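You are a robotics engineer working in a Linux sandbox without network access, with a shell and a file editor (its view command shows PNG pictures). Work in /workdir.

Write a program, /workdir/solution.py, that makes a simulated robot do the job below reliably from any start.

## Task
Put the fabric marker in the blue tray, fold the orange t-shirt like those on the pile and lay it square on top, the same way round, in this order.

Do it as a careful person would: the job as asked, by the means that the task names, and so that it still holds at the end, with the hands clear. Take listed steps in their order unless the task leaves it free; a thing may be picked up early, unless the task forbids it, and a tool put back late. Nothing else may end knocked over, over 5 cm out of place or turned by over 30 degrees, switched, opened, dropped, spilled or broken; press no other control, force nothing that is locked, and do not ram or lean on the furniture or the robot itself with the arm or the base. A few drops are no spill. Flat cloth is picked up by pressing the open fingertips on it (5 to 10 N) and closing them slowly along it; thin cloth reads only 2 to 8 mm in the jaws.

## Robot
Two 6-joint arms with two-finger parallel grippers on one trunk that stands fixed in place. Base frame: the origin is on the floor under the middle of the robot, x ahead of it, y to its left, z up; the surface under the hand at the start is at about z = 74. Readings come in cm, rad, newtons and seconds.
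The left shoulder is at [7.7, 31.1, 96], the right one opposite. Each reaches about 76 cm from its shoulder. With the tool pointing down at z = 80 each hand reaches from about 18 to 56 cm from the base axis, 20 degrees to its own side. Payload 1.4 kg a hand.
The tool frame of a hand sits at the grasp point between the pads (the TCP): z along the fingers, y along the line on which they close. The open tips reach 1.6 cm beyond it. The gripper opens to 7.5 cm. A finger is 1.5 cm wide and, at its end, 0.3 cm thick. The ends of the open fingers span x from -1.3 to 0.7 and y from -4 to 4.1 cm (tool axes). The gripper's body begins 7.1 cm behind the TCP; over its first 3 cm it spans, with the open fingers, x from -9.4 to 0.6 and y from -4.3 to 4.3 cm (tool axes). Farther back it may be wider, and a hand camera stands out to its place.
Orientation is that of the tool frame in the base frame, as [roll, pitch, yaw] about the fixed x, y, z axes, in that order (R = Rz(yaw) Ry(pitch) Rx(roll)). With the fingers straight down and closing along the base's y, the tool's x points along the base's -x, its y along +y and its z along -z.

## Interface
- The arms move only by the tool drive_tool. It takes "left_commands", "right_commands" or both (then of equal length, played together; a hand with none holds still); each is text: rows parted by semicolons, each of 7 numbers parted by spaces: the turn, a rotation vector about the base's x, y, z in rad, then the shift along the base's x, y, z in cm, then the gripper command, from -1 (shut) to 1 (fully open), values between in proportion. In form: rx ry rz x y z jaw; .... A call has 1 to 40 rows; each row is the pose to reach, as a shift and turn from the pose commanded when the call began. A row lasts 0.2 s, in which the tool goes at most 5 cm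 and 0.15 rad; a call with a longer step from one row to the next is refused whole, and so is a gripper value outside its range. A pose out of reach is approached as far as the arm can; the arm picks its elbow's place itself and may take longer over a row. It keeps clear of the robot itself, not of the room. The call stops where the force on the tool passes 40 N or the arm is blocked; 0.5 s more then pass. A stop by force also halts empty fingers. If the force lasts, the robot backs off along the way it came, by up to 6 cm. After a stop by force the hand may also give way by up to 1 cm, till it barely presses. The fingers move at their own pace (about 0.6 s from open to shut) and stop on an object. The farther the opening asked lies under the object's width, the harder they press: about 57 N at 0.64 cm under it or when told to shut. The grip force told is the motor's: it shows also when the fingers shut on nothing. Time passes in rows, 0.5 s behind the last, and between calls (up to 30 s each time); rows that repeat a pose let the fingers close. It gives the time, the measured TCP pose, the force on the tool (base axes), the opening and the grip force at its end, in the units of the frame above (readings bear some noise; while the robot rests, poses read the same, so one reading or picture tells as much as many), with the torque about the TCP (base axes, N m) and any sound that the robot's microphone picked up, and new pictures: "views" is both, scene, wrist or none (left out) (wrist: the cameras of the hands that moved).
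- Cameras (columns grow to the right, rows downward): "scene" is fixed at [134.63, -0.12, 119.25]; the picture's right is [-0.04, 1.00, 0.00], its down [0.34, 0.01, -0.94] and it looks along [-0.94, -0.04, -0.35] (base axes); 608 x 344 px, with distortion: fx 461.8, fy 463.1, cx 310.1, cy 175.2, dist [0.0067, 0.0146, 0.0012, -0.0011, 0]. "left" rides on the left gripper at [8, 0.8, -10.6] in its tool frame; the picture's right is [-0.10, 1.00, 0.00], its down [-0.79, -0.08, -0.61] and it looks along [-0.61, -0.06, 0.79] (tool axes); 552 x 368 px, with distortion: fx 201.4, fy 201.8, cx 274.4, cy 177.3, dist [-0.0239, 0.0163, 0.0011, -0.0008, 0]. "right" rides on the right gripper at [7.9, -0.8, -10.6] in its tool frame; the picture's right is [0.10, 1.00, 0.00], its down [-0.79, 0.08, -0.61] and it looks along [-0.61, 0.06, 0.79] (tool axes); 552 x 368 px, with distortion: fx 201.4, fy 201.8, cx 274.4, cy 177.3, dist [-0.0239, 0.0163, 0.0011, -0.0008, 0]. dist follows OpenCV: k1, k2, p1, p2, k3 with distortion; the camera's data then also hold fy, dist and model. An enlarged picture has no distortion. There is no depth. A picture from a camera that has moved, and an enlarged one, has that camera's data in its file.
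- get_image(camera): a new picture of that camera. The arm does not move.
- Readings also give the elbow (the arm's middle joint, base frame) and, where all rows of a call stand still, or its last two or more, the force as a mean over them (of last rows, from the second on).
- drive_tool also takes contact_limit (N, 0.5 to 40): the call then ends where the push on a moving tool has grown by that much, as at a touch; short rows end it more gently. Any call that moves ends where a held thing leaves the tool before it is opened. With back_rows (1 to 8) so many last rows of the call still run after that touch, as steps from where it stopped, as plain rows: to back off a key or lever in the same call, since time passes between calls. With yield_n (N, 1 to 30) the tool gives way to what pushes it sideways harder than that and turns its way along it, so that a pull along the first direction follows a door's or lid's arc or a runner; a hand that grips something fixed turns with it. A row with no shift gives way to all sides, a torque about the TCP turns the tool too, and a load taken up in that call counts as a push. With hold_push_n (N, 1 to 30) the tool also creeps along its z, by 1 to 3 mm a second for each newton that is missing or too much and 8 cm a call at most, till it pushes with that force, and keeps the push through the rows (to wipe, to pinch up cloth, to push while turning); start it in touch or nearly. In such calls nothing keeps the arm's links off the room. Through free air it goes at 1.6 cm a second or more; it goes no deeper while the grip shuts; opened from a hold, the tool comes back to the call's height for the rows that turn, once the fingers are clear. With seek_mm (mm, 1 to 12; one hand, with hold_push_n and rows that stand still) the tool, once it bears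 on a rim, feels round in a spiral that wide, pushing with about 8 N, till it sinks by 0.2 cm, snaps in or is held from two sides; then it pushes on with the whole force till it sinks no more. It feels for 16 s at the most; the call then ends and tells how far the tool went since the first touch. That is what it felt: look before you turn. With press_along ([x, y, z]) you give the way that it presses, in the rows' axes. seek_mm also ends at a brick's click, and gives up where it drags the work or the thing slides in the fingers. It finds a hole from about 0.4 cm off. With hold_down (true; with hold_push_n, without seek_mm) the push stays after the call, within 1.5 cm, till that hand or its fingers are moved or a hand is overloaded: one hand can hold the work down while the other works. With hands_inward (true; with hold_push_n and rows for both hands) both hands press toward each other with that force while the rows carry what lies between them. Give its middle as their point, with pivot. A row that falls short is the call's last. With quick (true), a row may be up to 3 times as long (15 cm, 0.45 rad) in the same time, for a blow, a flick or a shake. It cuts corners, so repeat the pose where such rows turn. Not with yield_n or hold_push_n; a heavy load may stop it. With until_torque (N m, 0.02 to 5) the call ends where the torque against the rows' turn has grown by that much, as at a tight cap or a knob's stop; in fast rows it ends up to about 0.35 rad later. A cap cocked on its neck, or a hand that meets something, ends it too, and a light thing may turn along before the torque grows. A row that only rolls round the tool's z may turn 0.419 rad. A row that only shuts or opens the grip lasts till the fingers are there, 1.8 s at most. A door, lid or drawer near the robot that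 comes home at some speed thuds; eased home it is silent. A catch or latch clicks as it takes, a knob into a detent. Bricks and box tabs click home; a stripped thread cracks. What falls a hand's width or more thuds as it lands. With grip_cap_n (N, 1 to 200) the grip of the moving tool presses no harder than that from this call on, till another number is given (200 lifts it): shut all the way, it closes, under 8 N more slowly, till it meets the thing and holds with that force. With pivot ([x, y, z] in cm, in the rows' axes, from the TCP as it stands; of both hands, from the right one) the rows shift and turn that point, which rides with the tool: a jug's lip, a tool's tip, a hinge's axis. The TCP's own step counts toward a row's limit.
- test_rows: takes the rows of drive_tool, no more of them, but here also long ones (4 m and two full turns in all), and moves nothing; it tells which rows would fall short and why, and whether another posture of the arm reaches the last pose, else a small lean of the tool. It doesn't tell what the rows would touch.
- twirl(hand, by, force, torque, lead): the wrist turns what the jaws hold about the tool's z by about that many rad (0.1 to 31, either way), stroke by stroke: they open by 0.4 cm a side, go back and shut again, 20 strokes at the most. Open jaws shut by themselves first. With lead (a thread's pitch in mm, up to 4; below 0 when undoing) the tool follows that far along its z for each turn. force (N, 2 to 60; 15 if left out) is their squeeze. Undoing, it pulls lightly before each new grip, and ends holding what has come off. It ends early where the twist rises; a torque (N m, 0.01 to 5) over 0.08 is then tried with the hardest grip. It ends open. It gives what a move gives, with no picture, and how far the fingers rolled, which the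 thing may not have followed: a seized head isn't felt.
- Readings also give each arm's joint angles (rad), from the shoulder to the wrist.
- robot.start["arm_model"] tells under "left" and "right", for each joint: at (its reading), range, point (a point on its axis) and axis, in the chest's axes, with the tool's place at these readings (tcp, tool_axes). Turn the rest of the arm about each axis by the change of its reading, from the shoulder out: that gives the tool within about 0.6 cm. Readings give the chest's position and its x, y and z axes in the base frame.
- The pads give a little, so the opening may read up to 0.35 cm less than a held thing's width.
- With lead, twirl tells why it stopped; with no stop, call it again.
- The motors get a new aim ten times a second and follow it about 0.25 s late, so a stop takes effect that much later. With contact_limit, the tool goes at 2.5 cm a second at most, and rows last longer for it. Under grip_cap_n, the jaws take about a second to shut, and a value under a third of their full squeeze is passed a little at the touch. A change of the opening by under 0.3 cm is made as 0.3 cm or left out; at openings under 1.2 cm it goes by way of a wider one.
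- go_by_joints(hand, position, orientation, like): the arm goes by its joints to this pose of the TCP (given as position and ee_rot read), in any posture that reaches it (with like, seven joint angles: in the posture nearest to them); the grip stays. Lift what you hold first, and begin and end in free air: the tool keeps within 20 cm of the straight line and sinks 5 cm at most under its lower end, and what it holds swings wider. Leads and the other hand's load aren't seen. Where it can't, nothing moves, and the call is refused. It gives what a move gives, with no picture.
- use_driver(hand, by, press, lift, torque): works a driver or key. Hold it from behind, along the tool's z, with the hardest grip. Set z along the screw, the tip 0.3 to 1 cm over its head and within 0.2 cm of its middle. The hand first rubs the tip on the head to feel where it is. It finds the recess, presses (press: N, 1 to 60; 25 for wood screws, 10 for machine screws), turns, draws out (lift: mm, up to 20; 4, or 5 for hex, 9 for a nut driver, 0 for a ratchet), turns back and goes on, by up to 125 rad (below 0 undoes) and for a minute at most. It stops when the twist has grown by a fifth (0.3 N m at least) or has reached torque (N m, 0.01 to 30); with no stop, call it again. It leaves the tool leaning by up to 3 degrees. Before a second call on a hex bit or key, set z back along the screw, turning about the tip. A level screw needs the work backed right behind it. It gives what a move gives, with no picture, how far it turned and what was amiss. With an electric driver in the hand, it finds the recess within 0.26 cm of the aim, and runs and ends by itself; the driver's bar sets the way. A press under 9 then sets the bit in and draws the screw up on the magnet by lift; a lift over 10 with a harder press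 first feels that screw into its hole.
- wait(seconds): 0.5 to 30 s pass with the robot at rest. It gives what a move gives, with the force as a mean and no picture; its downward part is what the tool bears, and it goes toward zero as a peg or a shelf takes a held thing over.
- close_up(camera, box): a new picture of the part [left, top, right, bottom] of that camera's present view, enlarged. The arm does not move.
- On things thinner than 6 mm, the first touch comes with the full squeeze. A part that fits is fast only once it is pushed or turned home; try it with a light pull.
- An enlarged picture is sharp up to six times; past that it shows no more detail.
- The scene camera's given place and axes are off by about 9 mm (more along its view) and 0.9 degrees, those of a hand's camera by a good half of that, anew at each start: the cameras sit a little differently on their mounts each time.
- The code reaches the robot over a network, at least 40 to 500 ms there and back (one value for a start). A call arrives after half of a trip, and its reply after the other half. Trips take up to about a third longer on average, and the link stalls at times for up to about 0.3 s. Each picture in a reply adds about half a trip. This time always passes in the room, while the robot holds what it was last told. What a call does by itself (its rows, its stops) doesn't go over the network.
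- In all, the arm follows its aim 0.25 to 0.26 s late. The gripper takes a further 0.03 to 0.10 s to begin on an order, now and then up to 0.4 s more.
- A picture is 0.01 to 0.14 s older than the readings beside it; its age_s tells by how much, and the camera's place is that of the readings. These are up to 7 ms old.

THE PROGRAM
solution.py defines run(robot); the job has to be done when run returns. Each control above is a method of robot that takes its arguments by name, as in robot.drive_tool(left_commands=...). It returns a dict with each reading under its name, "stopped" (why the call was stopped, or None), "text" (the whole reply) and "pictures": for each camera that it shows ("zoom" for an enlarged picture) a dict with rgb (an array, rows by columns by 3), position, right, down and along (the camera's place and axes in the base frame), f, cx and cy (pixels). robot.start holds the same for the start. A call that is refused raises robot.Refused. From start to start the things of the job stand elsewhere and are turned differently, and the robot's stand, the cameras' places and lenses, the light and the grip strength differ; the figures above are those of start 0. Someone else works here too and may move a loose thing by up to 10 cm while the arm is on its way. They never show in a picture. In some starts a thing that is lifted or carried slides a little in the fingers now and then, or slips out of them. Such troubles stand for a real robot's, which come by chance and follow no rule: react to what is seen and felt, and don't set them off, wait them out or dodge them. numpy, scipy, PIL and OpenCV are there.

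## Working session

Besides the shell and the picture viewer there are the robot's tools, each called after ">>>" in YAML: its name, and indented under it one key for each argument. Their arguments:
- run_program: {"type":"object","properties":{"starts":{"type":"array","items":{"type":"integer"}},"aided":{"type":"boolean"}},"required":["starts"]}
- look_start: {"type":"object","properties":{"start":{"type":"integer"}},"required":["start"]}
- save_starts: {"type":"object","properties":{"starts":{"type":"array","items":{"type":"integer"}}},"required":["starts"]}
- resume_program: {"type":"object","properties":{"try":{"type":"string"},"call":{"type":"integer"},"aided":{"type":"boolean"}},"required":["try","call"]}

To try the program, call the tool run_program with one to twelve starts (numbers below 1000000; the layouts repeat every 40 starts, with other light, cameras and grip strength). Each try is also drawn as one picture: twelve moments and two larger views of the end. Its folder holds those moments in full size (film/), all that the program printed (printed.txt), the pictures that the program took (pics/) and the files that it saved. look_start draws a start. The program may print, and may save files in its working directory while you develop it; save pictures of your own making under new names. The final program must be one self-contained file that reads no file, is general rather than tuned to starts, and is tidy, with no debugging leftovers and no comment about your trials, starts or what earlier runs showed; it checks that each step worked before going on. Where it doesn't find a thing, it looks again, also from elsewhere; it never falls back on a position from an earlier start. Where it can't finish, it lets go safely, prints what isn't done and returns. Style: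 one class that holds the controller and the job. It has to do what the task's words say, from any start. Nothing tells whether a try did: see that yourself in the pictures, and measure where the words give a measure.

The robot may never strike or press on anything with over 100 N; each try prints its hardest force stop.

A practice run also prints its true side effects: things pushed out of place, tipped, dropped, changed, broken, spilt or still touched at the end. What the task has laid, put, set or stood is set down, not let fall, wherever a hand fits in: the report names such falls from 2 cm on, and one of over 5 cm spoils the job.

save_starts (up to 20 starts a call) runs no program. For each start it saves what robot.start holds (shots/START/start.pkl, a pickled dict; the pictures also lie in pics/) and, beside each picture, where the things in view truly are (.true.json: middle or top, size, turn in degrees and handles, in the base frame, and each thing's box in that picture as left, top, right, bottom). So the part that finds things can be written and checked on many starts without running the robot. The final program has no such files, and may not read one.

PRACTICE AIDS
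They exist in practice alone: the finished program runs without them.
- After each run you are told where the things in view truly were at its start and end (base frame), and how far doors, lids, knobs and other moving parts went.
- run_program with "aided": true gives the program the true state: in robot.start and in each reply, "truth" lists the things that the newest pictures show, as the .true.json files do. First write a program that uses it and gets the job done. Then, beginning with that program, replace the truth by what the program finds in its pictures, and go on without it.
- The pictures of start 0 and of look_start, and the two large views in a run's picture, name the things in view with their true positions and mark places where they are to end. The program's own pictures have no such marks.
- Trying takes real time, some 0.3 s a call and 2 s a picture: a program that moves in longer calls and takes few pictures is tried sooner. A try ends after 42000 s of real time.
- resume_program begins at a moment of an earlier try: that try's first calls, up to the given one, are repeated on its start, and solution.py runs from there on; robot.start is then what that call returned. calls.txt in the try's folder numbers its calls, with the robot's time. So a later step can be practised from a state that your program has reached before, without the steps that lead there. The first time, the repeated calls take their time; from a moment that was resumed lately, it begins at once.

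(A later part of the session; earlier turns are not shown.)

```bash
cd /workdir; cat src/b_see.py
```

```text
    # ---------------------------------------------------------------- pictures

    @staticmethod
    def new_view(picture, camera):
        u, _, vt = np.linalg.svd(np.array([picture["right"], picture["down"], picture["along"]], float).T)
        lens = np.array([[picture["f"], 0, picture["cx"]], [0, picture.get("fy", picture["f"]), picture["cy"]],
                         [0, 0, 1]], float)
        return {"camera": camera, "rgb": np.ascontiguousarray(picture["rgb"]), "lens": lens,
                "dist": np.array(picture.get("dist", [0] * 5), float),
                "place": np.array(picture["position"], float), "axes": u @ vt}

    @staticmethod
    def project(view, points):
        """Pixels of points; far outside the picture for those behind or beside the camera."""
        local = (points - view["place"]) @ view["axes"]
        depth = np.maximum(local[..., 2], 1e-3)
        x, y = np.clip(local[..., 0] / depth, -3, 3), np.clip(local[..., 1] / depth, -3, 3)
        k1, k2, p1, p2, k3 = view["dist"]
        r = x * x + y * y
        gain = 1 + r * (k1 + r * (k2 + r * k3))
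        gain = np.where(r < 3.5, gain, 1)
        u = x * gain + 2 * p1 * x * y + p2 * (r + 2 * x * x)
        v = y * gain + 2 * p2 * x * y + p1 * (r + 2 * y * y)
        lens = view["lens"]
        return np.stack([np.where(local[..., 2] > 0, lens[0, 0] * u + lens[0, 2], -99), lens[1, 1] * v + lens[1, 2]], -1)

    @staticmethod
    def rays(view, pixels):
        flat = cv2.undistortPoints(np.array(pixels, float).reshape(-1, 1, 2), view["lens"], view["dist"])
        return np.c_[flat.reshape(-1, 2), np.ones(len(flat))]

    @staticmethod
    def grid(box, height, scale):
        """Points of a level rectangle; rows run along x and columns along y."""
        x, y = np.meshgrid(np.arange(box[0], box[1], 1 / scale), np.arange(box[2], box[3], 1 / scale), indexing="ij")
        return np.stack([x, y, np.full_like(x, height)], -1)

    def sample(self, view, points):
        """The view's colours at a grid of points, and which of them it shows."""
        pixels = self.project(view, points).astype(np.float32)
        free = np.ones(view["rgb"].shape[:2], np.uint8)
        if view["camera"] in self.finger_mask:
            free[self.finger_mask[view["camera"]]] = 0
        free[[0, 1, -2, -1]] = free[:, [0, 1, -2, -1]] = 0
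        return (cv2.remap(view["rgb"], pixels, None, cv2.INTER_LINEAR).astype(np.float32),
                cv2.remap(free, pixels, None, cv2.INTER_NEAREST) > 0)

    def find_specks(self, view):
        """Note the marks of the bare table top, described as seen from straight above."""
        scale = 7.0
        colours, shown = self.sample(view, self.grid(BENCH, TABLE, scale))
        grey = cv2.cvtColor(colours, cv2.COLOR_RGB2GRAY)
        level = np.log(grey + 8)
        detail = np.clip(128 + 250 * (level - cv2.blur(cv2.blur(level, (29, 29)), (29, 29))), 0, 255).astype(np.uint8)
        smooth = cv2.blur(colours, (5, 5))
        bare = shown & (grey > 40) & (smooth.max(axis=2) < 1.7 * smooth.min(axis=2))
        if bare.sum() > 300 * scale ** 2 or view["camera"] not in self.table_colour:
            self.table_colour[view["camera"]] = np.median(colours[bare], axis=0)
        points = self.sift.detect(detail, cv2.erode(bare.astype(np.uint8), np.ones((7, 7))))
        points = list({(round(p.pt[0]), round(p.pt[1]), round(p.size)): p for p in points if p.size > 2.6}.values())
        for point in points:
            point.angle = 0
        view["specks"] = None
        if len(points) >= 12:
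            points, marks = self.sift.compute(detail, points)
            xy = np.array([p.pt[::-1] for p in points]) / scale + [BENCH[0], BENCH[2]]
            view["specks"] = {"xy": xy, "marks": marks / (np.linalg.norm(marks, axis=1, keepdims=True) + 1e-6),
                              "rays": self.rays(view, self.project(view, np.c_[xy, np.full(len(xy), TABLE)]))}

    @staticmethod
    def common_specks(a, b, within):
        """Indices of the specks that two views share."""
        a, b = a["specks"], b["specks"]
        if a is None or b is None:
            return [], []
        unlike = 2 - 2 * a["marks"] @ b["marks"].T
        for axis in (0, 1):
            unlike[abs(a["xy"][:, None, axis] - b["xy"][:, axis]) > within] = 4
        best, each = unlike.argmin(axis=1), np.arange(len(unlike))
        first, second = np.partition(unlike, 1, axis=1)[:, :2].T
        sure = (unlike.argmin(axis=0)[best] == each) & (first < 0.7 * second) & (first < 0.35)
        i, j = each[sure], best[sure]
        if len(i) < 10:
            return [], []
        fits = cv2.findHomography(a["xy"][i], b["xy"][j], cv2.RANSAC, 0.3)[1]
        if fits is None or fits.sum() < 10:
            return [], []
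        return i[fits[:, 0] > 0], j[fits[:, 0] > 0]

    @staticmethod
    def on_table(place, directions):
        return place + directions * ((TABLE - place[..., 2]) / directions[..., 2])[..., None]

    @staticmethod
    def fit(misses, count, rounds):
        """Robust least squares on pixel misses, for unknowns with a prior spread of one.
        Gives the unknowns, what the pixels alone know of them, and the misses' sizes."""
        x = np.zeros(count)
        for _ in range(rounds):
            miss = misses(x)
            size = np.linalg.norm(miss, axis=1)
            weight = 0.7 / np.sqrt(1 + (size / max(1.5 * np.median(size), 0.5)) ** 2)[:, None]
            slope = np.stack([((misses(x + step) - miss) * weight).ravel() for step in np.eye(count) * 1e-3], 1) / 1e-3
            known = slope.T @ slope
            x = x - np.linalg.solve(known + np.eye(count), slope.T @ (miss * weight).ravel() + x)
        return x, known, np.linalg.norm(misses(x), axis=1)

    # ---------------------------------------------------------------- calibration

    POSE_NOISE = np.array([0.13] * 3 + [0.005] * 3)

    def hand_view(self, hand):
        view = self.new_view(self.robot.get_image(camera=hand)["pictures"][hand], hand)
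        tcp, axes = self.reading(hand)
        view.update(tcp=tcp, tool=axes, terms=self.error_terms(hand, self.read_joints(hand)),
                    mount=(axes.T @ (view["place"] - tcp), axes.T @ view["axes"]))
        return view

    def camera_pose(self, view, error):
        """Where a hand's camera is when the TCP is off its reading by this shift and turn."""
        axes = turn(error[3:]) @ view["tool"]
        return (view["tcp"] + error[:3] + axes @ (view["mount"][0] + self.mount_shift[view["camera"]]),
                axes @ view["mount"][1])

    def scene_view(self, box=BENCH, heights=(TABLE, TABLE + 8)):
        """An enlarged scene picture of a part of the bench."""
        whole = self.new_view(self.robot.start["pictures"]["scene"], "scene")
        if self.scene_pose:
            whole["place"], whole["axes"] = self.scene_pose
        corners = self.project(whole, np.array([[x, y, z] for x in box[:2] for y in box[2:] for z in heights], float))
        size = whole["rgb"].shape[1::-1]
        low, high = np.clip(corners.min(axis=0), 0, np.subtract(size, 20)), np.clip(corners.max(axis=0), 20, size)
        reply = self.robot.close_up(camera="scene", box=[int(v) for v in (*low, *high)])
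        view = self.new_view(reply["pictures"]["zoom"], "scene")
        view["place"], view["axes"] = whole["place"], whole["axes"]
        return view

    def find_fingers(self, hand, views):
        """Mask the open fingers in a hand's camera, and place the camera by their tips."""
        view = views[0]
        light = np.max([cv2.GaussianBlur(v["rgb"].max(axis=2).astype(np.float32), (0, 0), 0.7)
                        / np.percentile(v["rgb"].max(axis=2), 75) for v in views], axis=0)
        dark = cv2.morphologyEx((light < 0.62).astype(np.uint8), cv2.MORPH_OPEN, np.ones((2, 2)))
        tips = np.array([[0.3, -3.9, TCP_TO_TIP], [0.3, 3.9, TCP_TO_TIP]])
        expected = self.project(view, view["tcp"] + tips @ view["tool"].T)
        middle, level = expected.mean(axis=0).astype(int)
        dark[:level - 50] = 0
        dark[level + 125:, middle - 110:middle + 110] = 1
        parts = cv2.connectedComponents(dark)[1]
        gripper = np.logical_or.accumulate(parts == parts[-1, middle], axis=0)
        self.finger_mask[hand] = cv2.dilate(gripper.astype(np.uint8), np.ones((9, 9))) > 0
        tops, seen = (~gripper).sum(axis=0), []
        for u in expected[:, 0].astype(int):
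            columns = np.arange(u - 40, u + 41)
            seen.append([columns[tops[columns] <= tops[columns].min() + 2].mean(), tops[columns].min()])
        offsets = seen - expected
        if abs(offsets).max() < 38 and abs(offsets[0] - offsets[1]).max() < 20:
            rays = self.rays(view, seen)

            def misses(x):
                local = (tips - view["mount"][0] - 0.5 * x) @ view["mount"][1]
                return (local[:, :2] / local[:, 2:] - rays[:, :2]) * view["lens"][0, 0]
            self.mount_shift[hand] = 0.5 * self.fit(misses, 3, 3)[0]

    def make_map(self, views):
        """Adjust all cameras and both arms' errors until the views agree on the table's specks."""
        for view in views:
            self.find_specks(view)
        links = []
        for a in range(len(views)):
            for b in range(a):
                shared = list(zip(*self.common_specks(views[a], views[b], 9.0)))
                links += [(a, b, views[a]["specks"]["rays"][i], views[b]["specks"]["rays"][j])
                          for i, j in shared[::len(shared) // 40 + 1]]
        if len(links) < 100:
            return False
        first, second, first_rays, second_rays = (np.array(column) for column in zip(*links))
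        source, target = np.r_[first, second], np.r_[second, first]
        source_rays, target_rays = np.r_[first_rays, second_rays], np.r_[second_rays, first_rays]
        focal = np.array([min(view["lens"][0, 0], 700) for view in views])
        reach = [np.linalg.norm(self.on_table(views[k]["place"], views[k]["axes"] @ ray) - views[k]["place"]) ** 2
                 / (views[k]["place"][2] - TABLE) / focal[k] for k, ray in zip(source, source_rays)]
        sharper = np.array(reach) <= np.roll(reach, len(links))
        source, target, source_rays, target_rays = (a[sharper] for a in (source, target, source_rays, target_rays))

        def arm_part(x, hand):
            return x[6:36].reshape(2, 15)[HANDS.index(hand)]

        def tool_error(x, k):
            return views[k]["terms"] @ arm_part(x, views[k]["camera"]) + x[36 + 6 * k:42 + 6 * k] * self.POSE_NOISE

        def poses(x):
            return [self.camera_pose(view, tool_error(x, k)) if view["camera"] in HANDS else
                    (view["place"] + 0.8 * x[:3], turn(0.01 * x[3:6]) @ view["axes"]) for k, view in enumerate(views)]

        def misses(x):
            places, axes = (np.array(column) for column in zip(*poses(x)))
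            points = self.on_table(places[source], np.einsum("nij,nj->ni", axes[source], source_rays))
            local = np.einsum("nij,ni->nj", axes[target], points - places[target])
            return (local[:, :2] / local[:, 2:] - target_rays[:, :2]) * focal[target, None]

        x, _, sizes = self.fit(misses, 36 + 6 * sum(view["camera"] in HANDS for view in views), 7)
        if np.median(sizes) > 1.2:
            return False
        for k, (view, pose) in enumerate(zip(views, poses(x))):
            view["place"], view["axes"] = pose
            if view["camera"] not in HANDS:
                self.scene_pose = pose
            if ((source == k) | (target == k))[sizes < 1.5].sum() >= 25:
                self.find_specks(view)
                self.map_views.append(view)
                if view["camera"] in HANDS:
                    self.note_sighting(view, tool_error(x, k), np.zeros((6, 6)))
        for hand in HANDS:
            self.goal[hand] = (*self.true_pose(hand), self.goal[hand][2])
        return True

    def note_sighting(self, view, error, doubt):
        """Refit an arm's errors with one more measurement of them."""
        hand = view["camera"]
        weight = np.linalg.inv(doubt + np.diag(self.POSE_NOISE ** 2))
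        self.sightings[hand].append((view["terms"].T @ weight @ view["terms"], view["terms"].T @ weight @ error))
        known, pull = (sum(column) for column in zip(*self.sightings[hand]))
        self.arm_error[hand] = np.linalg.solve(known + np.eye(15), pull)

    def sight(self, view):
        """Place a hand's view on the map. Gives the arm's error there and the doubt in it, or None."""
        expected = view["terms"] @ self.arm_error[view["camera"]]
        view["place"], view["axes"] = self.camera_pose(view, expected)
        self.find_specks(view)
        points, rays = [], []
        for other in self.map_views:
            i, j = self.common_specks(view, other, 6.0)
            if len(i):
                points += list(self.on_table(other["place"], other["specks"]["rays"][j] @ other["axes"].T))
                rays += list(view["specks"]["rays"][i])
        if len(points) < 20:
            return None
        points, rays, spread = np.array(points), np.array(rays), np.array([0.5] * 3 + [0.02] * 3)

        def misses(x):
            place, axes = self.camera_pose(view, expected + x * spread)
            local = (points - place) @ axes
            return (local[:, :2] / local[:, 2:] - rays[:, :2]) * view["lens"][0, 0] * 0.5
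        x, known, sizes = self.fit(misses, 6, 4)
        if np.median(sizes) > 1.0:
            return None
        view["place"], view["axes"] = self.camera_pose(view, expected + x * spread)
        view["surprise"] = np.linalg.norm((x * spread)[:3])
        return expected + x * spread, np.linalg.inv(known + 0.01 * np.eye(6)) * np.outer(spread, spread)

    def look(self, hand):
        """A picture from a hand, placed on the map; it also refines the arm's errors. An arm that
        is seen far off may still be swaying, and is given time."""
        view = self.hand_view(hand)
        sighting = self.sight(view)
        if sighting and view["surprise"] > 0.9:
            self.last = self.robot.wait(seconds=1.0)
            view = self.hand_view(hand)
            sighting = self.sight(view)
        if sighting and view["surprise"] < 2.0:
            self.note_sighting(view, *sighting)
        return view

    SURVEY = {"left": [(33, 38, 98, 0.0, 0.15), (46, 32, 96, -1.3, 0.0), (43, 14, 96, -1.1, 0.05), (31, 14, 95, 0.6, -0.1)],
              "right": [(31, -27, 100, 1.4, -0.15), (49, -34, 96, 0.0, 0.2), (42, -16, 96, 1.3, 0.05), (30, -20, 95, -0.3, -0.1)]}

    def rest_pose(self, hand):
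        return np.array([27.0, 45.0 * SIDE[hand], 99.0]), tool(0.3 * SIDE[hand]), OPEN

    def rest(self, *hands):
        self.must_move(**{hand: [self.rest_pose(hand)] for hand in hands})

    def tour(self, take_view, shift=(0, 0, 0)):
        """Pictures of the whole bench from both hands, which end at rest."""
        views = []
        for stops in zip(*self.SURVEY.values()):
            self.must_move(**{hand: [(np.add(stop[:3], shift), tool(*stop[3:]), OPEN)] for hand, stop in zip(HANDS, stops)})
            views += [take_view(hand) for hand in HANDS]
        self.rest(*HANDS)
        return views + [take_view(hand) for hand in HANDS]

    def scene_views(self):
        middle = (BENCH[2] + BENCH[3]) / 2
        return [self.scene_view((*BENCH[:2], *span)) for span in ((BENCH[2], middle + 8), (middle - 8, BENCH[3]))]

    def survey(self):
        """Look over the bench with all cameras and calibrate them and the arms on it."""
        for shift in ((0, 0, 0), (3, 0, -2), (-2, 0, 2)):
            views = self.tour(self.hand_view, shift)
            for hand in HANDS:
                self.find_fingers(hand, [view for view in views if view["camera"] == hand])
            views += self.scene_views()
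            if self.make_map(views):
                return views
        raise Failed("the pictures of the table do not agree")
```

```bash
cd /workdir; cat src/c_find.py
```

```text
    # ---------------------------------------------------------------- finding things

    def tints(self, view, points):
        """Colours as parts of the bare table's, and which of the points the view shows."""
        colours, shown = self.sample(view, points)
        return (colours + 1) / self.table_colour[view["camera"]], shown

    @staticmethod
    def sharpness(view, points):
        rays = view["place"] - points
        return min(view["lens"][0, 0], 700) * rays[..., 2] ** 2 / (rays ** 2).sum(axis=-1) ** 1.5

    def blend(self, views, points):
        """The views' tints at a grid of points, each weighed by how sharply it shows them."""
        total, weights = 0, 1e-12
        for view in views:
            tints, shown = self.tints(view, points)
            weight = shown * self.sharpness(view, points) ** 3
            total, weights = total + tints * weight[..., None], weights + weight
        return (total / weights[..., None]).astype(np.float32), weights > 1e-9

    @staticmethod
    def hull(mask):
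        """The convex hull of a mask's largest cluster."""
        mask = ndimage.binary_opening(mask, np.ones((2, 2)))
        labels, count = ndimage.label(ndimage.binary_dilation(mask, np.ones((9, 9))))
        filled = np.zeros(mask.shape, np.uint8)
        if count:
            cells = np.argwhere(mask & (labels == np.bincount(labels[mask]).argmax()))
            cv2.fillConvexPoly(filled, cv2.convexHull(cells[:, ::-1].astype(np.int32)), 1)
        return filled > 0

    def patches(self, views, box, heights, has_colour, share=0.6, convex=False):
        """The patches that have a colour at all these heights in that share of the views,
        each as its points, the largest first."""
        mask = True
        for height in heights:
            points = self.grid(box, height, CELLS)
            hits = count = 0
            for view in views:
                tints, shown = self.tints(view, points)
                coloured = self.hull(shown & has_colour(tints)) if convex else has_colour(tints)
                hits, count = hits + (shown & coloured), count + (shown & (coloured | (tints.max(axis=2) > 0.35)))
            mask = mask & (hits > share * count)
        mask = ndimage.binary_opening(ndimage.binary_fill_holes(mask), np.ones((5, 5)))
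        labels, count = ndimage.label(mask)
        return sorted((points[labels == k + 1] for k in range(count)), key=len, reverse=True)

    @staticmethod
    def rectangle(points, angle):
        """Middle, length and width of a patch that lies along this angle."""
        axes = np.array([unit(angle), unit(angle + pi / 2), UP])
        local = points @ axes.T
        spans = []
        for along, across in ((0, 1), (1, 0)):
            lanes = np.round(local[:, across]).astype(int)
            lanes -= lanes.min()
            index = np.unique(lanes)
            spans.append([np.percentile(ndimage.minimum(local[:, along], lanes, index), 30),
                          np.percentile(ndimage.maximum(local[:, along], lanes, index), 70)])
        return np.r_[np.mean(spans, axis=1), local[0, 2]] @ axes, *(np.ptp(spans, axis=1) + 1 / CELLS)

    @staticmethod
    def mirror_axis(points, angles):
        """Of these angles, the one about which a patch is most alike on both sides, and how alike."""
        xy = (points[:, :2] - points[:, :2].mean(axis=0)) * CELLS
        half = int(np.ceil(np.linalg.norm(xy, axis=1).max())) + 3
        origin = xy[0] - np.round(xy[0]) - half
        mask = np.zeros((2 * half + 1,) * 2, np.float32)
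        mask[tuple(np.round(xy - origin).astype(int).T)] = 1
        likeness = []
        for angle in angles:
            across = unit(angle + pi / 2)[:2]
            mirrored = xy[::3] - 2 * np.outer(xy[::3] @ across, across)
            likeness.append(ndimage.map_coordinates(mask, (mirrored - origin).T, order=1).mean())
        return angles[np.argmax(likeness)], max(likeness)

    @staticmethod
    def long_axis(points):
        _, size, degrees = cv2.minAreaRect(points[:, :2].astype(np.float32))
        return np.radians(degrees) + (size[0] < size[1]) * pi / 2

    def find_shirt(self, views):
        """The flat shirt: the middle of its hem, its angle toward the collar, and its measures."""
        found = self.patches(views, BENCH, [TABLE + CLOTH / 2], is_orange)
        if not found or len(found[0]) < 1150 * CELLS ** 2:
            return None
        points = found[0]
        angle = self.mirror_axis(points, np.arange(0, pi, 0.04))[0]
        angle, likeness = self.mirror_axis(points, angle + np.arange(-0.04, 0.04, 0.003))
        middle = points.mean(axis=0)
        u, v = (points - middle) @ unit(angle), (points - middle) @ unit(angle + pi / 2)
        if u[abs(v) > 0.9 * abs(v).max()].mean() < 0:
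            angle, u, v = angle + pi, -u, -v
        hem = np.median([u[abs(v - lane) < 0.5].min() for lane in range(-10, 11, 2)])
        if likeness < 0.95:
            return None
        collar = np.percentile(u, 99.9)
        return {"points": points, "hem": middle + unit(angle) * hem, "angle": wrap(angle), "u": u - hem, "v": v,
                "length": collar - hem, "half_span": np.ptp(v) / 2,
                "chest": self.texture(views, middle + unit(angle) * (collar - 11), angle, (9, 6))[0]}

    def texture(self, views, middle, angle, half_size):
        """The fine pattern of a level rectangle."""
        local = self.grid((-half_size[0], half_size[0], -half_size[1], half_size[1]), 0.0, CELLS)
        tints, shown = self.blend(views, middle + local @ turn(UP * angle).T)
        level = np.log(np.where(shown, tints[..., 0], np.median(tints[..., 0][shown]) if shown.any() else 1))
        return cv2.GaussianBlur(level, (0, 0), 1) - cv2.GaussianBlur(level, (0, 0), 5), shown

    def height_of(self, views, middle, angle, half_size, heights):
        """The height at which the views agree best on the pattern of a level rectangle."""
        scores = []
        for height in heights:
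            seen = [self.texture([view], np.r_[middle[:2], height], angle, half_size) for view in views]
            seen = [pattern * shown / (np.linalg.norm(pattern * shown) + 1e-6) for pattern, shown in seen if shown.mean() > 0.4]
            scores.append(((sum(seen) ** 2).sum() - len(seen)) / len(seen) / (len(seen) - 1) if len(seen) > 1 else 0)
        return heights[np.argmax(scores)], max(scores)

    def find_chest(self, views, middle, angle):
        """How well the shirt's collar and print show on a level rectangle, and where from its middle."""
        match = cv2.matchTemplate(self.texture(views, middle, angle, (14, 11))[0], self.shirt["chest"], cv2.TM_CCOEFF_NORMED)
        return match.max(), np.array(np.unravel_index(match.argmax(), match.shape)) / CELLS - 5

    def find_pile(self, views, box=BENCH):
        """The pile's top: its middle, its angle toward the collar, its length and its width."""
        found = [points for points in self.patches(views, box, [TABLE + 1.5], is_orange, 0.75)
                 if 200 < len(points) / CELLS ** 2 < 750]
        if not found:
            return None
        middle, angle = found[0].mean(axis=0), self.long_axis(found[0])
        top, agreement = self.height_of(views, middle, angle, (8, 7), TABLE + np.arange(1.5, 16, 0.5))
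        top = self.height_of(views, middle, angle, (8, 7), top + np.arange(-0.4, 0.5, 0.1))[0]
        found = self.patches(views, around(middle, 18), [top - 0.8], is_orange, 0.85)
        if agreement < 0.15 or not found:
            return None
        points, angle = found[0], self.long_axis(found[0])
        middle = np.r_[points.mean(axis=0)[:2], top]
        angles = angle + np.arange(4) * pi / 2
        angle = angles[np.argmax([self.find_chest(views, middle, a)[0] for a in angles])]
        angle = self.mirror_axis(points, angle + np.arange(-0.12, 0.12, 0.005))[0]
        middle, length, width = self.rectangle(points, angle)
        return {"points": points, "middle": np.r_[middle[:2], top], "angle": wrap(angle), "length": length, "width": width}

    def find_tray(self, views):
        box = (BENCH[0], BENCH[1] + 4, BENCH[2] - 6, BENCH[3])
        found = self.patches(views, box, [TABLE, TABLE + TRAY_RIM], is_blue, convex=True)
        if not found or len(found[0]) < 90 * CELLS ** 2:
            return None
        angle = self.long_axis(found[0])
        middle, length, width = self.rectangle(found[0], angle)
        return {"points": found[0], "middle": np.r_[middle[:2], TABLE + TRAY_FLOOR], "angle": angle,
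                "length": length, "width": width}

    def marker_scores(self, view, joints, angles):
        """How well a view shows the marker lying along each angle with its cap's edge at each point,
        and whether all its parts stand out there."""
        ahead = np.c_[np.cos(angles), np.sin(angles), 0 * angles]
        beside = np.cross(ahead, view["place"] - joints)
        beside /= np.linalg.norm(beside, axis=1, keepdims=True)
        facing = np.cross(beside, ahead)

        def strip(begin, end, *offsets):
            """The mean levels of the colours along lines on or beside the marker."""
            points = [joints + ahead * along + beside * offset + facing * max(0, MARKER_RADIUS ** 2 - offset ** 2) ** 0.5
                      for offset in offsets for along in np.linspace(begin, end, 2 + int(end - begin))]
            tints, shown = self.tints(view, np.array(points))
            count = np.where(shown.mean(axis=0) >= 0.5, shown.sum(axis=0), np.nan)
            return (np.log(tints + 0.1) * shown[..., None]).sum(axis=0) / count[:, None]

        end = MARKER_LENGTH - MARKER_CAP - 0.5
        barrel, cap = strip(0.6, end, -0.5, 0, 0.5), strip(-3.8, -0.6, -0.5, 0.5)
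        white, black = barrel.min(axis=1), cap.max(axis=1)
        flanks = white - np.array([strip(0.6, end, offset).min(axis=1) for offset in (-1.15, 1.15)])
        edge = (strip(0.2, 0.9, 0) - strip(-0.9, -0.2, 0)).min(axis=1)
        apart = np.min([abs(strip(-3.8, -0.6, offset) - cap).max(axis=1) for offset in (-1.7, 1.7)], axis=0)
        uneven = np.maximum(abs(strip(0.6, 3, -0.5, 0, 0.5) - barrel), abs(strip(-1.6, -0.6, -0.5, 0.5) - cap)).max(axis=1)
        scores = np.minimum(flanks.mean(axis=0), 0.6) + 0.3 * (white - black + edge) + 0.3 * np.minimum(apart, 0.5)
        distinct = ((flanks.min(axis=0) > 0.04) & (flanks.mean(axis=0) > 0.22) & (white - black > 0.7) & (edge > 0.5) & (apart > 0.3)
                    & (uneven < 0.25) & (np.ptp(barrel, axis=1) < 0.2) & (np.ptp(cap, axis=1) < 0.35))
        return np.nan_to_num(scores), distinct

    def fit_marker(self, view, cap):
        """The marker whose cap a view shows near this point, or None."""
        joint, angle = cap, 0.0
        for turns, shifts, sidesteps in ((np.arange(0, 2 * pi, 0.09), np.arange(0, 5, 0.6), np.arange(-2, 3) * 0.4),
                                         (np.arange(-5, 6) * 0.02, np.arange(-4, 5) * 0.15, np.arange(-4, 5) * 0.1)):
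            angles, along, aside = (a.ravel() for a in np.meshgrid(angle + turns, shifts, sidesteps))
            joints = joint + np.c_[along * np.cos(angles) - aside * np.sin(angles),
                                   along * np.sin(angles) + aside * np.cos(angles), 0 * angles]
            scores, distinct = self.marker_scores(view, joints, angles)
            best = scores.argmax()
            joint, angle = joints[best], angles[best]
        middle = joint + unit(angle) * (MARKER_LENGTH / 2 - MARKER_CAP) - UP * MARKER_RADIUS
        return {"middle": middle, "angle": angle, "score": scores[best]} if distinct[best] else None

    def find_marker(self, views, box=BENCH, floor=TABLE):
        """The marker, known by a black cap with a white barrel behind it."""
        scale = 6.0
        points = self.grid(box, floor + MARKER_RADIUS, scale)
        tints, shown = self.blend(views, points)
        tints = cv2.blur(tints, (3, 3))
        grey = shown & (tints.max(axis=2) < 1.7 * tints.min(axis=2))
        caps = []
        for limit in (0.35, 0.48, 0.62):
            labels, count = ndimage.label(ndimage.binary_opening(grey & (tints.max(axis=2) < limit), np.ones((5, 5))))
            for blob in (points[labels == k + 1] for k in range(count)):
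                if 4 < len(blob) / scale ** 2 < 30 and all(np.linalg.norm(blob.mean(axis=0) - cap) > 1 for cap in caps):
                    caps.append(blob.mean(axis=0))
        found = []
        for cap in caps:
            showing = [view for view in views if self.sample(view, cap[None, None])[1].all()]
            fits = (self.fit_marker(view, cap) for view in sorted(showing, key=lambda v: -self.sharpness(v, cap))[:2])
            found.append(next(filter(None, fits), None))
        return max(filter(None, found), key=lambda marker: marker["score"], default=None)

    def search(self, name, find, views=None):
        """Find a thing in these views or, failing that, in new ones from all over the bench."""
        found = views and find(views)
        for shift in ((0, 0, 0), (4, 0, 3)):
            found = found or find(self.tour(self.look, shift) + self.scene_views())
        if not found:
            raise Failed(f"the {name} was not found")
        return found

    def still_there(self, cloth, views):
        """Whether new views show cloth within 1 cm of wherever it was found."""
        points = cloth["points"][::len(cloth["points"]) // 3000 + 1]
        tints, shown = self.blend(views, points + np.array([unit(k * pi / 4) for k in range(8)])[:, None])
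        missing = (shown & ~is_orange(tints) & (tints.max(axis=2) > 0.5)).all(axis=0)
        return missing.sum() <= 0.01 * shown.all(axis=0).sum()
```

```bash
cd /workdir; cat src/d_marker.py src/f_run.py
```

```text
    # ---------------------------------------------------------------- the marker

    CARRY_HEIGHT = 4.2
    MARKER_OPENING = 4.4

    @staticmethod
    def marker_pose(middle, yaw, pitch, roll):
        """Where the hand is when it holds the marker lying on this point; roll turns it about its length."""
        axes = turn(unit(yaw) * roll) @ tool(yaw, pitch)
        return middle + UP * MARKER_RADIUS + axes[:, 2] * 0.5, axes

    def plan_hold(self, hand, middle, angle, pitches, most_roll):
        """The most upright (yaw, pitch, roll) with which a hand can be at a marker lying there."""
        heading = atan2(*(middle - SHOULDER[hand])[1::-1])
        holds = [(heading + wrap(angle + flip - heading), pitch, roll) for flip in (0, pi) for pitch in pitches
                 for roll in np.arange(-7, 8) * 0.1 if abs(roll) <= most_roll]
        for hold in sorted(holds, key=lambda h: h[1] + 2 * abs(h[2]) + 0.1 * abs(h[0] - heading)):
            tip, axes = self.marker_pose(middle, *hold)
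            if abs(hold[0] - heading) < 2 and self.reaches(hand, tip + UP * self.CARRY_HEIGHT, axes):
                return hold
        return None

    def plan_pick(self, hand, marker):
        return self.plan_hold(hand, marker["middle"], marker["angle"], np.arange(8) * 0.1, 0.25 if hand == "right" else 0.55)

    @staticmethod
    def lies_on(point, thing):
        return np.linalg.norm(thing["points"][:, :2] - point[:2], axis=1).min() < 0.5

    def locate_marker(self, views, tray, box=BENCH):
        """The marker, with the height of what it lies on."""
        marker = self.find_marker(views, box)
        if marker and (self.lies_on(marker["middle"], tray) or self.lies_on(marker["middle"], self.shirt)):
            return self.find_marker(views, around(marker["middle"], 12), TABLE + TRAY_FLOOR)
        return marker

    @staticmethod
    def in_tray(marker, tray):
        ends = marker["middle"] + np.outer([-0.5, 0.5], unit(marker["angle"]) * MARKER_LENGTH) - tray["middle"]
        return (abs(ends @ unit(tray["angle"])).max() < tray["length"] / 2 - 0.3
                and abs(ends @ unit(tray["angle"] + pi / 2)).max() < tray["width"] / 2 - 0.3)

    @staticmethod
    def has_moved(tray, seen):
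        """Whether a tray that may be partly hidden is seen somewhere else."""
        hidden = abs(seen["length"] - tray["length"]) + abs(seen["width"] - tray["width"])
        return (np.linalg.norm(seen["middle"] - tray["middle"]) > 1 + hidden
                or abs(wrap(seen["angle"] - tray["angle"], pi)) > 0.12 + 0.1 * hidden)

    def relay_spot(self):
        """A bare place where the left hand can lay the marker pointing at the right shoulder."""
        cloth = self.shirt["points"][::7]
        spots = self.grid((28, 46, 0, 45), TABLE, 1.0).reshape(-1, 3)
        for spot in spots[np.argsort(np.linalg.norm(spots - SHOULDER["right"], axis=1))]:
            angle = atan2(*(spot - SHOULDER["right"])[1::-1])
            if hypot(*(spot - SHOULDER["left"])[:2]) > 19 and all(
                    np.linalg.norm(cloth - spot - unit(angle) * along, axis=1).min() > 2 for along in (-7, 0, 7)):
                return {"middle": spot, "angle": angle}
        raise Failed("there is no room to pass the marker on")

    def pick_marker(self, hand, marker, tray):
        """Grip the marker where it is seen from just above. Gives the hold, or None."""
        for _ in range(4):
            hold = marker and self.plan_pick(hand, marker)
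            if hold is None:
                return None
            tip, axes = self.marker_pose(marker["middle"], *hold)
            above = tip - axes[:, 2] * 8
            over = [(np.r_[above[:2], 90], axes, OPEN)] if np.linalg.norm(above - self.goal[hand][0]) > 12 else []
            self.must_move(**{hand: over + [(above, axes, OPEN)]})
            self.settle(hand)
            before, marker = marker, self.locate_marker([self.look(hand)], tray, around(marker["middle"], 18))
            if marker and np.linalg.norm(marker["middle"] - before["middle"]) < 2.5:
                hold = (hold[0] + wrap(marker["angle"] - hold[0], pi), *hold[1:])
                if abs(wrap(marker["angle"] - before["angle"], pi)) < 0.25:
                    break
        else:
            return None
        tip, axes = self.marker_pose(marker["middle"], *hold)
        self.must_move(2.5, **{hand: [(tip - axes[:, 2] * 4, axes, self.MARKER_OPENING)]})
        self.settle(hand)
        self.lower(hand, tip, axes)
        self.must_move(**{hand: [(None, None, 2.6), (None, None, 0.0)]})
        if not self.holds_marker(hand):
            return None
        self.must_move(1.5, **{hand: [(tip + UP * self.CARRY_HEIGHT, None, None)]})
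        return (marker["middle"], *hold) if self.holds_marker(hand) else None

    def lower(self, hand, tip, axes):
        """Come down on a place ever more slowly; a touch may end it early."""
        self.move(1.0, 0.0, **{hand: [(tip + UP * height, axes, None) for height in (1.7, 1.2, 0.85, 0.6, 0.38, 0.18, 0.0)]})

    def holds_marker(self, hand):
        return 0.9 < self.opening(hand) < 2.8

    def carry_marker(self, hand, held, place):
        """Carry the marker low, level and round the pile, till it is over the place. Gives the new hold."""
        hold = self.plan_hold(hand, place["middle"], place["angle"], [held[2]], 0.75)
        if hold is None:
            raise Failed(f"the {hand} hand cannot reach the place for the marker")
        begin, end, pile = held[0], place["middle"], np.r_[self.pile["middle"][:2], TABLE]
        way = end - begin
        nearest = begin + way * np.clip((pile - begin) @ way / max(way @ way, 1), 0.3, 0.7)
        corner = pile + (nearest - pile) * max(1, 26 / np.linalg.norm(nearest - pile))
        legs = np.cumsum([0, np.linalg.norm(corner - begin), np.linalg.norm(end - corner)])
        path = []
        for t in eased(max(int(legs[2] / 3.2), int(abs(hold[0] - held[1]) / 0.08)) + 3):
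            point = np.array([np.interp(t * legs[2], legs, column) for column in zip(begin, corner, end)])
            turned = np.add(held[1:], np.subtract(hold, held[1:]) * min(1, 1.25 * t))
            path.append((*self.marker_pose(point + UP * self.CARRY_HEIGHT, *turned), 0.0))
        if not self.move(4.0, 0.0, **{hand: path}) and self.holds_marker(hand):
            self.must_move(1.5, **self.not_reached)
        return (end, *hold)

    def set_marker_down(self, hand, held):
        self.settle(hand)
        tip, axes = self.marker_pose(*held)
        self.lower(hand, tip - UP * 0.1, axes)
        width = self.opening(hand) + 1.1
        self.must_move(1.2, **{hand: [(None, None, width), (None, None, None), (tip - axes[:, 2] * 4, None, None)]})

    def put_down(self, *hands):
        """Lower whatever the hands hold to what is below it and open them there."""
        paths = {}
        for hand in hands:
            tip, _, width = self.goal[hand]
            if width == 0 and self.opening(hand) > 0.04:
                over_pile = self.pile and np.linalg.norm(self.pile["points"][:, :2] - tip[:2], axis=1).min() < 2
                paths[hand] = [(np.r_[tip[:2], self.pile["middle"][2] + 2.2 if over_pile else TABLE + 1.2], None, None)]
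        if paths:
            self.move(1.5, 0.0, **paths)
            self.move(1.5, 0.0, **{hand: [(None, None, 3.0), (None, None, None)] for hand in paths})

    def rise(self, hand):
        """Draw a hand back and up from what it worked on, and look at that."""
        tip, axes, _ = self.goal[hand]
        clear = tip - axes[:, 2] * 4
        self.must_move(3.0, **{hand: [(clear, None, max(self.opening(hand), 2.5)), (clear - axes[:, 2] * 3 + UP * 3, None, OPEN)]})
        view = self.look(hand)
        self.must_move(**{hand: [(np.r_[self.goal[hand][0][:2], 92], None, None), self.rest_pose(hand)]})
        return view

    def bring_marker(self, hand, marker, tray):
        """Take the marker to the tray or, with the left hand, toward it. Gives where to look for it next."""
        held = self.pick_marker(hand, marker, tray)
        if held is None:
            return marker["middle"]
        held = self.carry_marker(hand, held, tray if hand == "right" else self.relay_spot())
        for _ in range(2 if hand == "right" else 0):
            seen = self.find_tray([self.scene_view(around(tray["middle"], 24))])
            if not (seen and self.has_moved(tray, seen) and self.holds_marker(hand)):
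                break
            tray, held = seen, self.carry_marker(hand, held, seen)
        if self.holds_marker(hand):
            self.set_marker_down(hand, held)
        return held[0]

    def stow_marker(self, views):
        """Bring the marker into the tray; where the right hand cannot reach it, the left passes it on."""
        tray = self.search("tray", self.find_tray, views[-2:])
        marker = self.search("marker", lambda seen: self.locate_marker(seen, tray), views)
        for _ in range(8):
            if self.in_tray(marker, tray):
                return tray
            hand = next((hand for hand in HANDS[::-1] if self.plan_pick(hand, marker)), None)
            if hand is None:
                raise Failed("the marker lies out of reach")
            try:
                near = self.bring_marker(hand, marker, tray)
            except Failed:
                self.put_down(hand)
                near = None
            views = [self.rise(hand)] + self.scene_views()
            tray = self.search("tray", self.find_tray, views[-2:])
            marker = (near is not None and self.locate_marker(views, tray, around(near, 17))
                      or self.search("marker", lambda seen: self.locate_marker(seen, tray)))
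        raise Failed("the marker did not get into the tray")

    # ---------------------------------------------------------------- the job

    def withdraw(self):
        """Set down whatever is held and take both hands away."""
        self.put_down(*HANDS)
        for hand in HANDS:
            if np.linalg.norm(self.goal[hand][0] - self.rest_pose(hand)[0]) > 1:
                self.rise(hand)

    def work(self, undone):
        """Do the steps in their order, striking each from the list once it is seen to be done."""
        views = self.survey()
        self.shirt = self.search("shirt", self.find_shirt, views)
        self.pile = self.search("pile", self.find_pile, views)
        tray = self.stow_marker(views)
        marker_step = undone.pop(0)
        self.fold_shirt()
        views = self.look_at_pile()
        fault = self.pile_fault(views)
        if not fault:
            undone.pop()
        marker = self.locate_marker(views, tray, around(tray["middle"], 14))
        if not (marker and self.in_tray(marker, tray)):
            undone.insert(0, marker_step)
            self.stow_marker(self.tour(self.look) + self.scene_views())
            undone.pop(0)
        if fault:
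            raise Failed(fault)

    def run(self):
        undone = ["putting the marker in the tray", "folding the t-shirt neatly onto the pile"]
        try:
            self.work(undone)
            print("Done: the marker is in the tray and the t-shirt lies folded on the pile.")
        except (Failed, self.robot.Refused) as trouble:
            print(f"Not done: {' and '.join(undone)}, since {trouble}.")
            try:
                self.withdraw()
            except (Failed, self.robot.Refused) as trouble:
                print(f"The hands could not be taken back, since {trouble}.")


def run(robot):
    ShirtFolder(robot).run()
```

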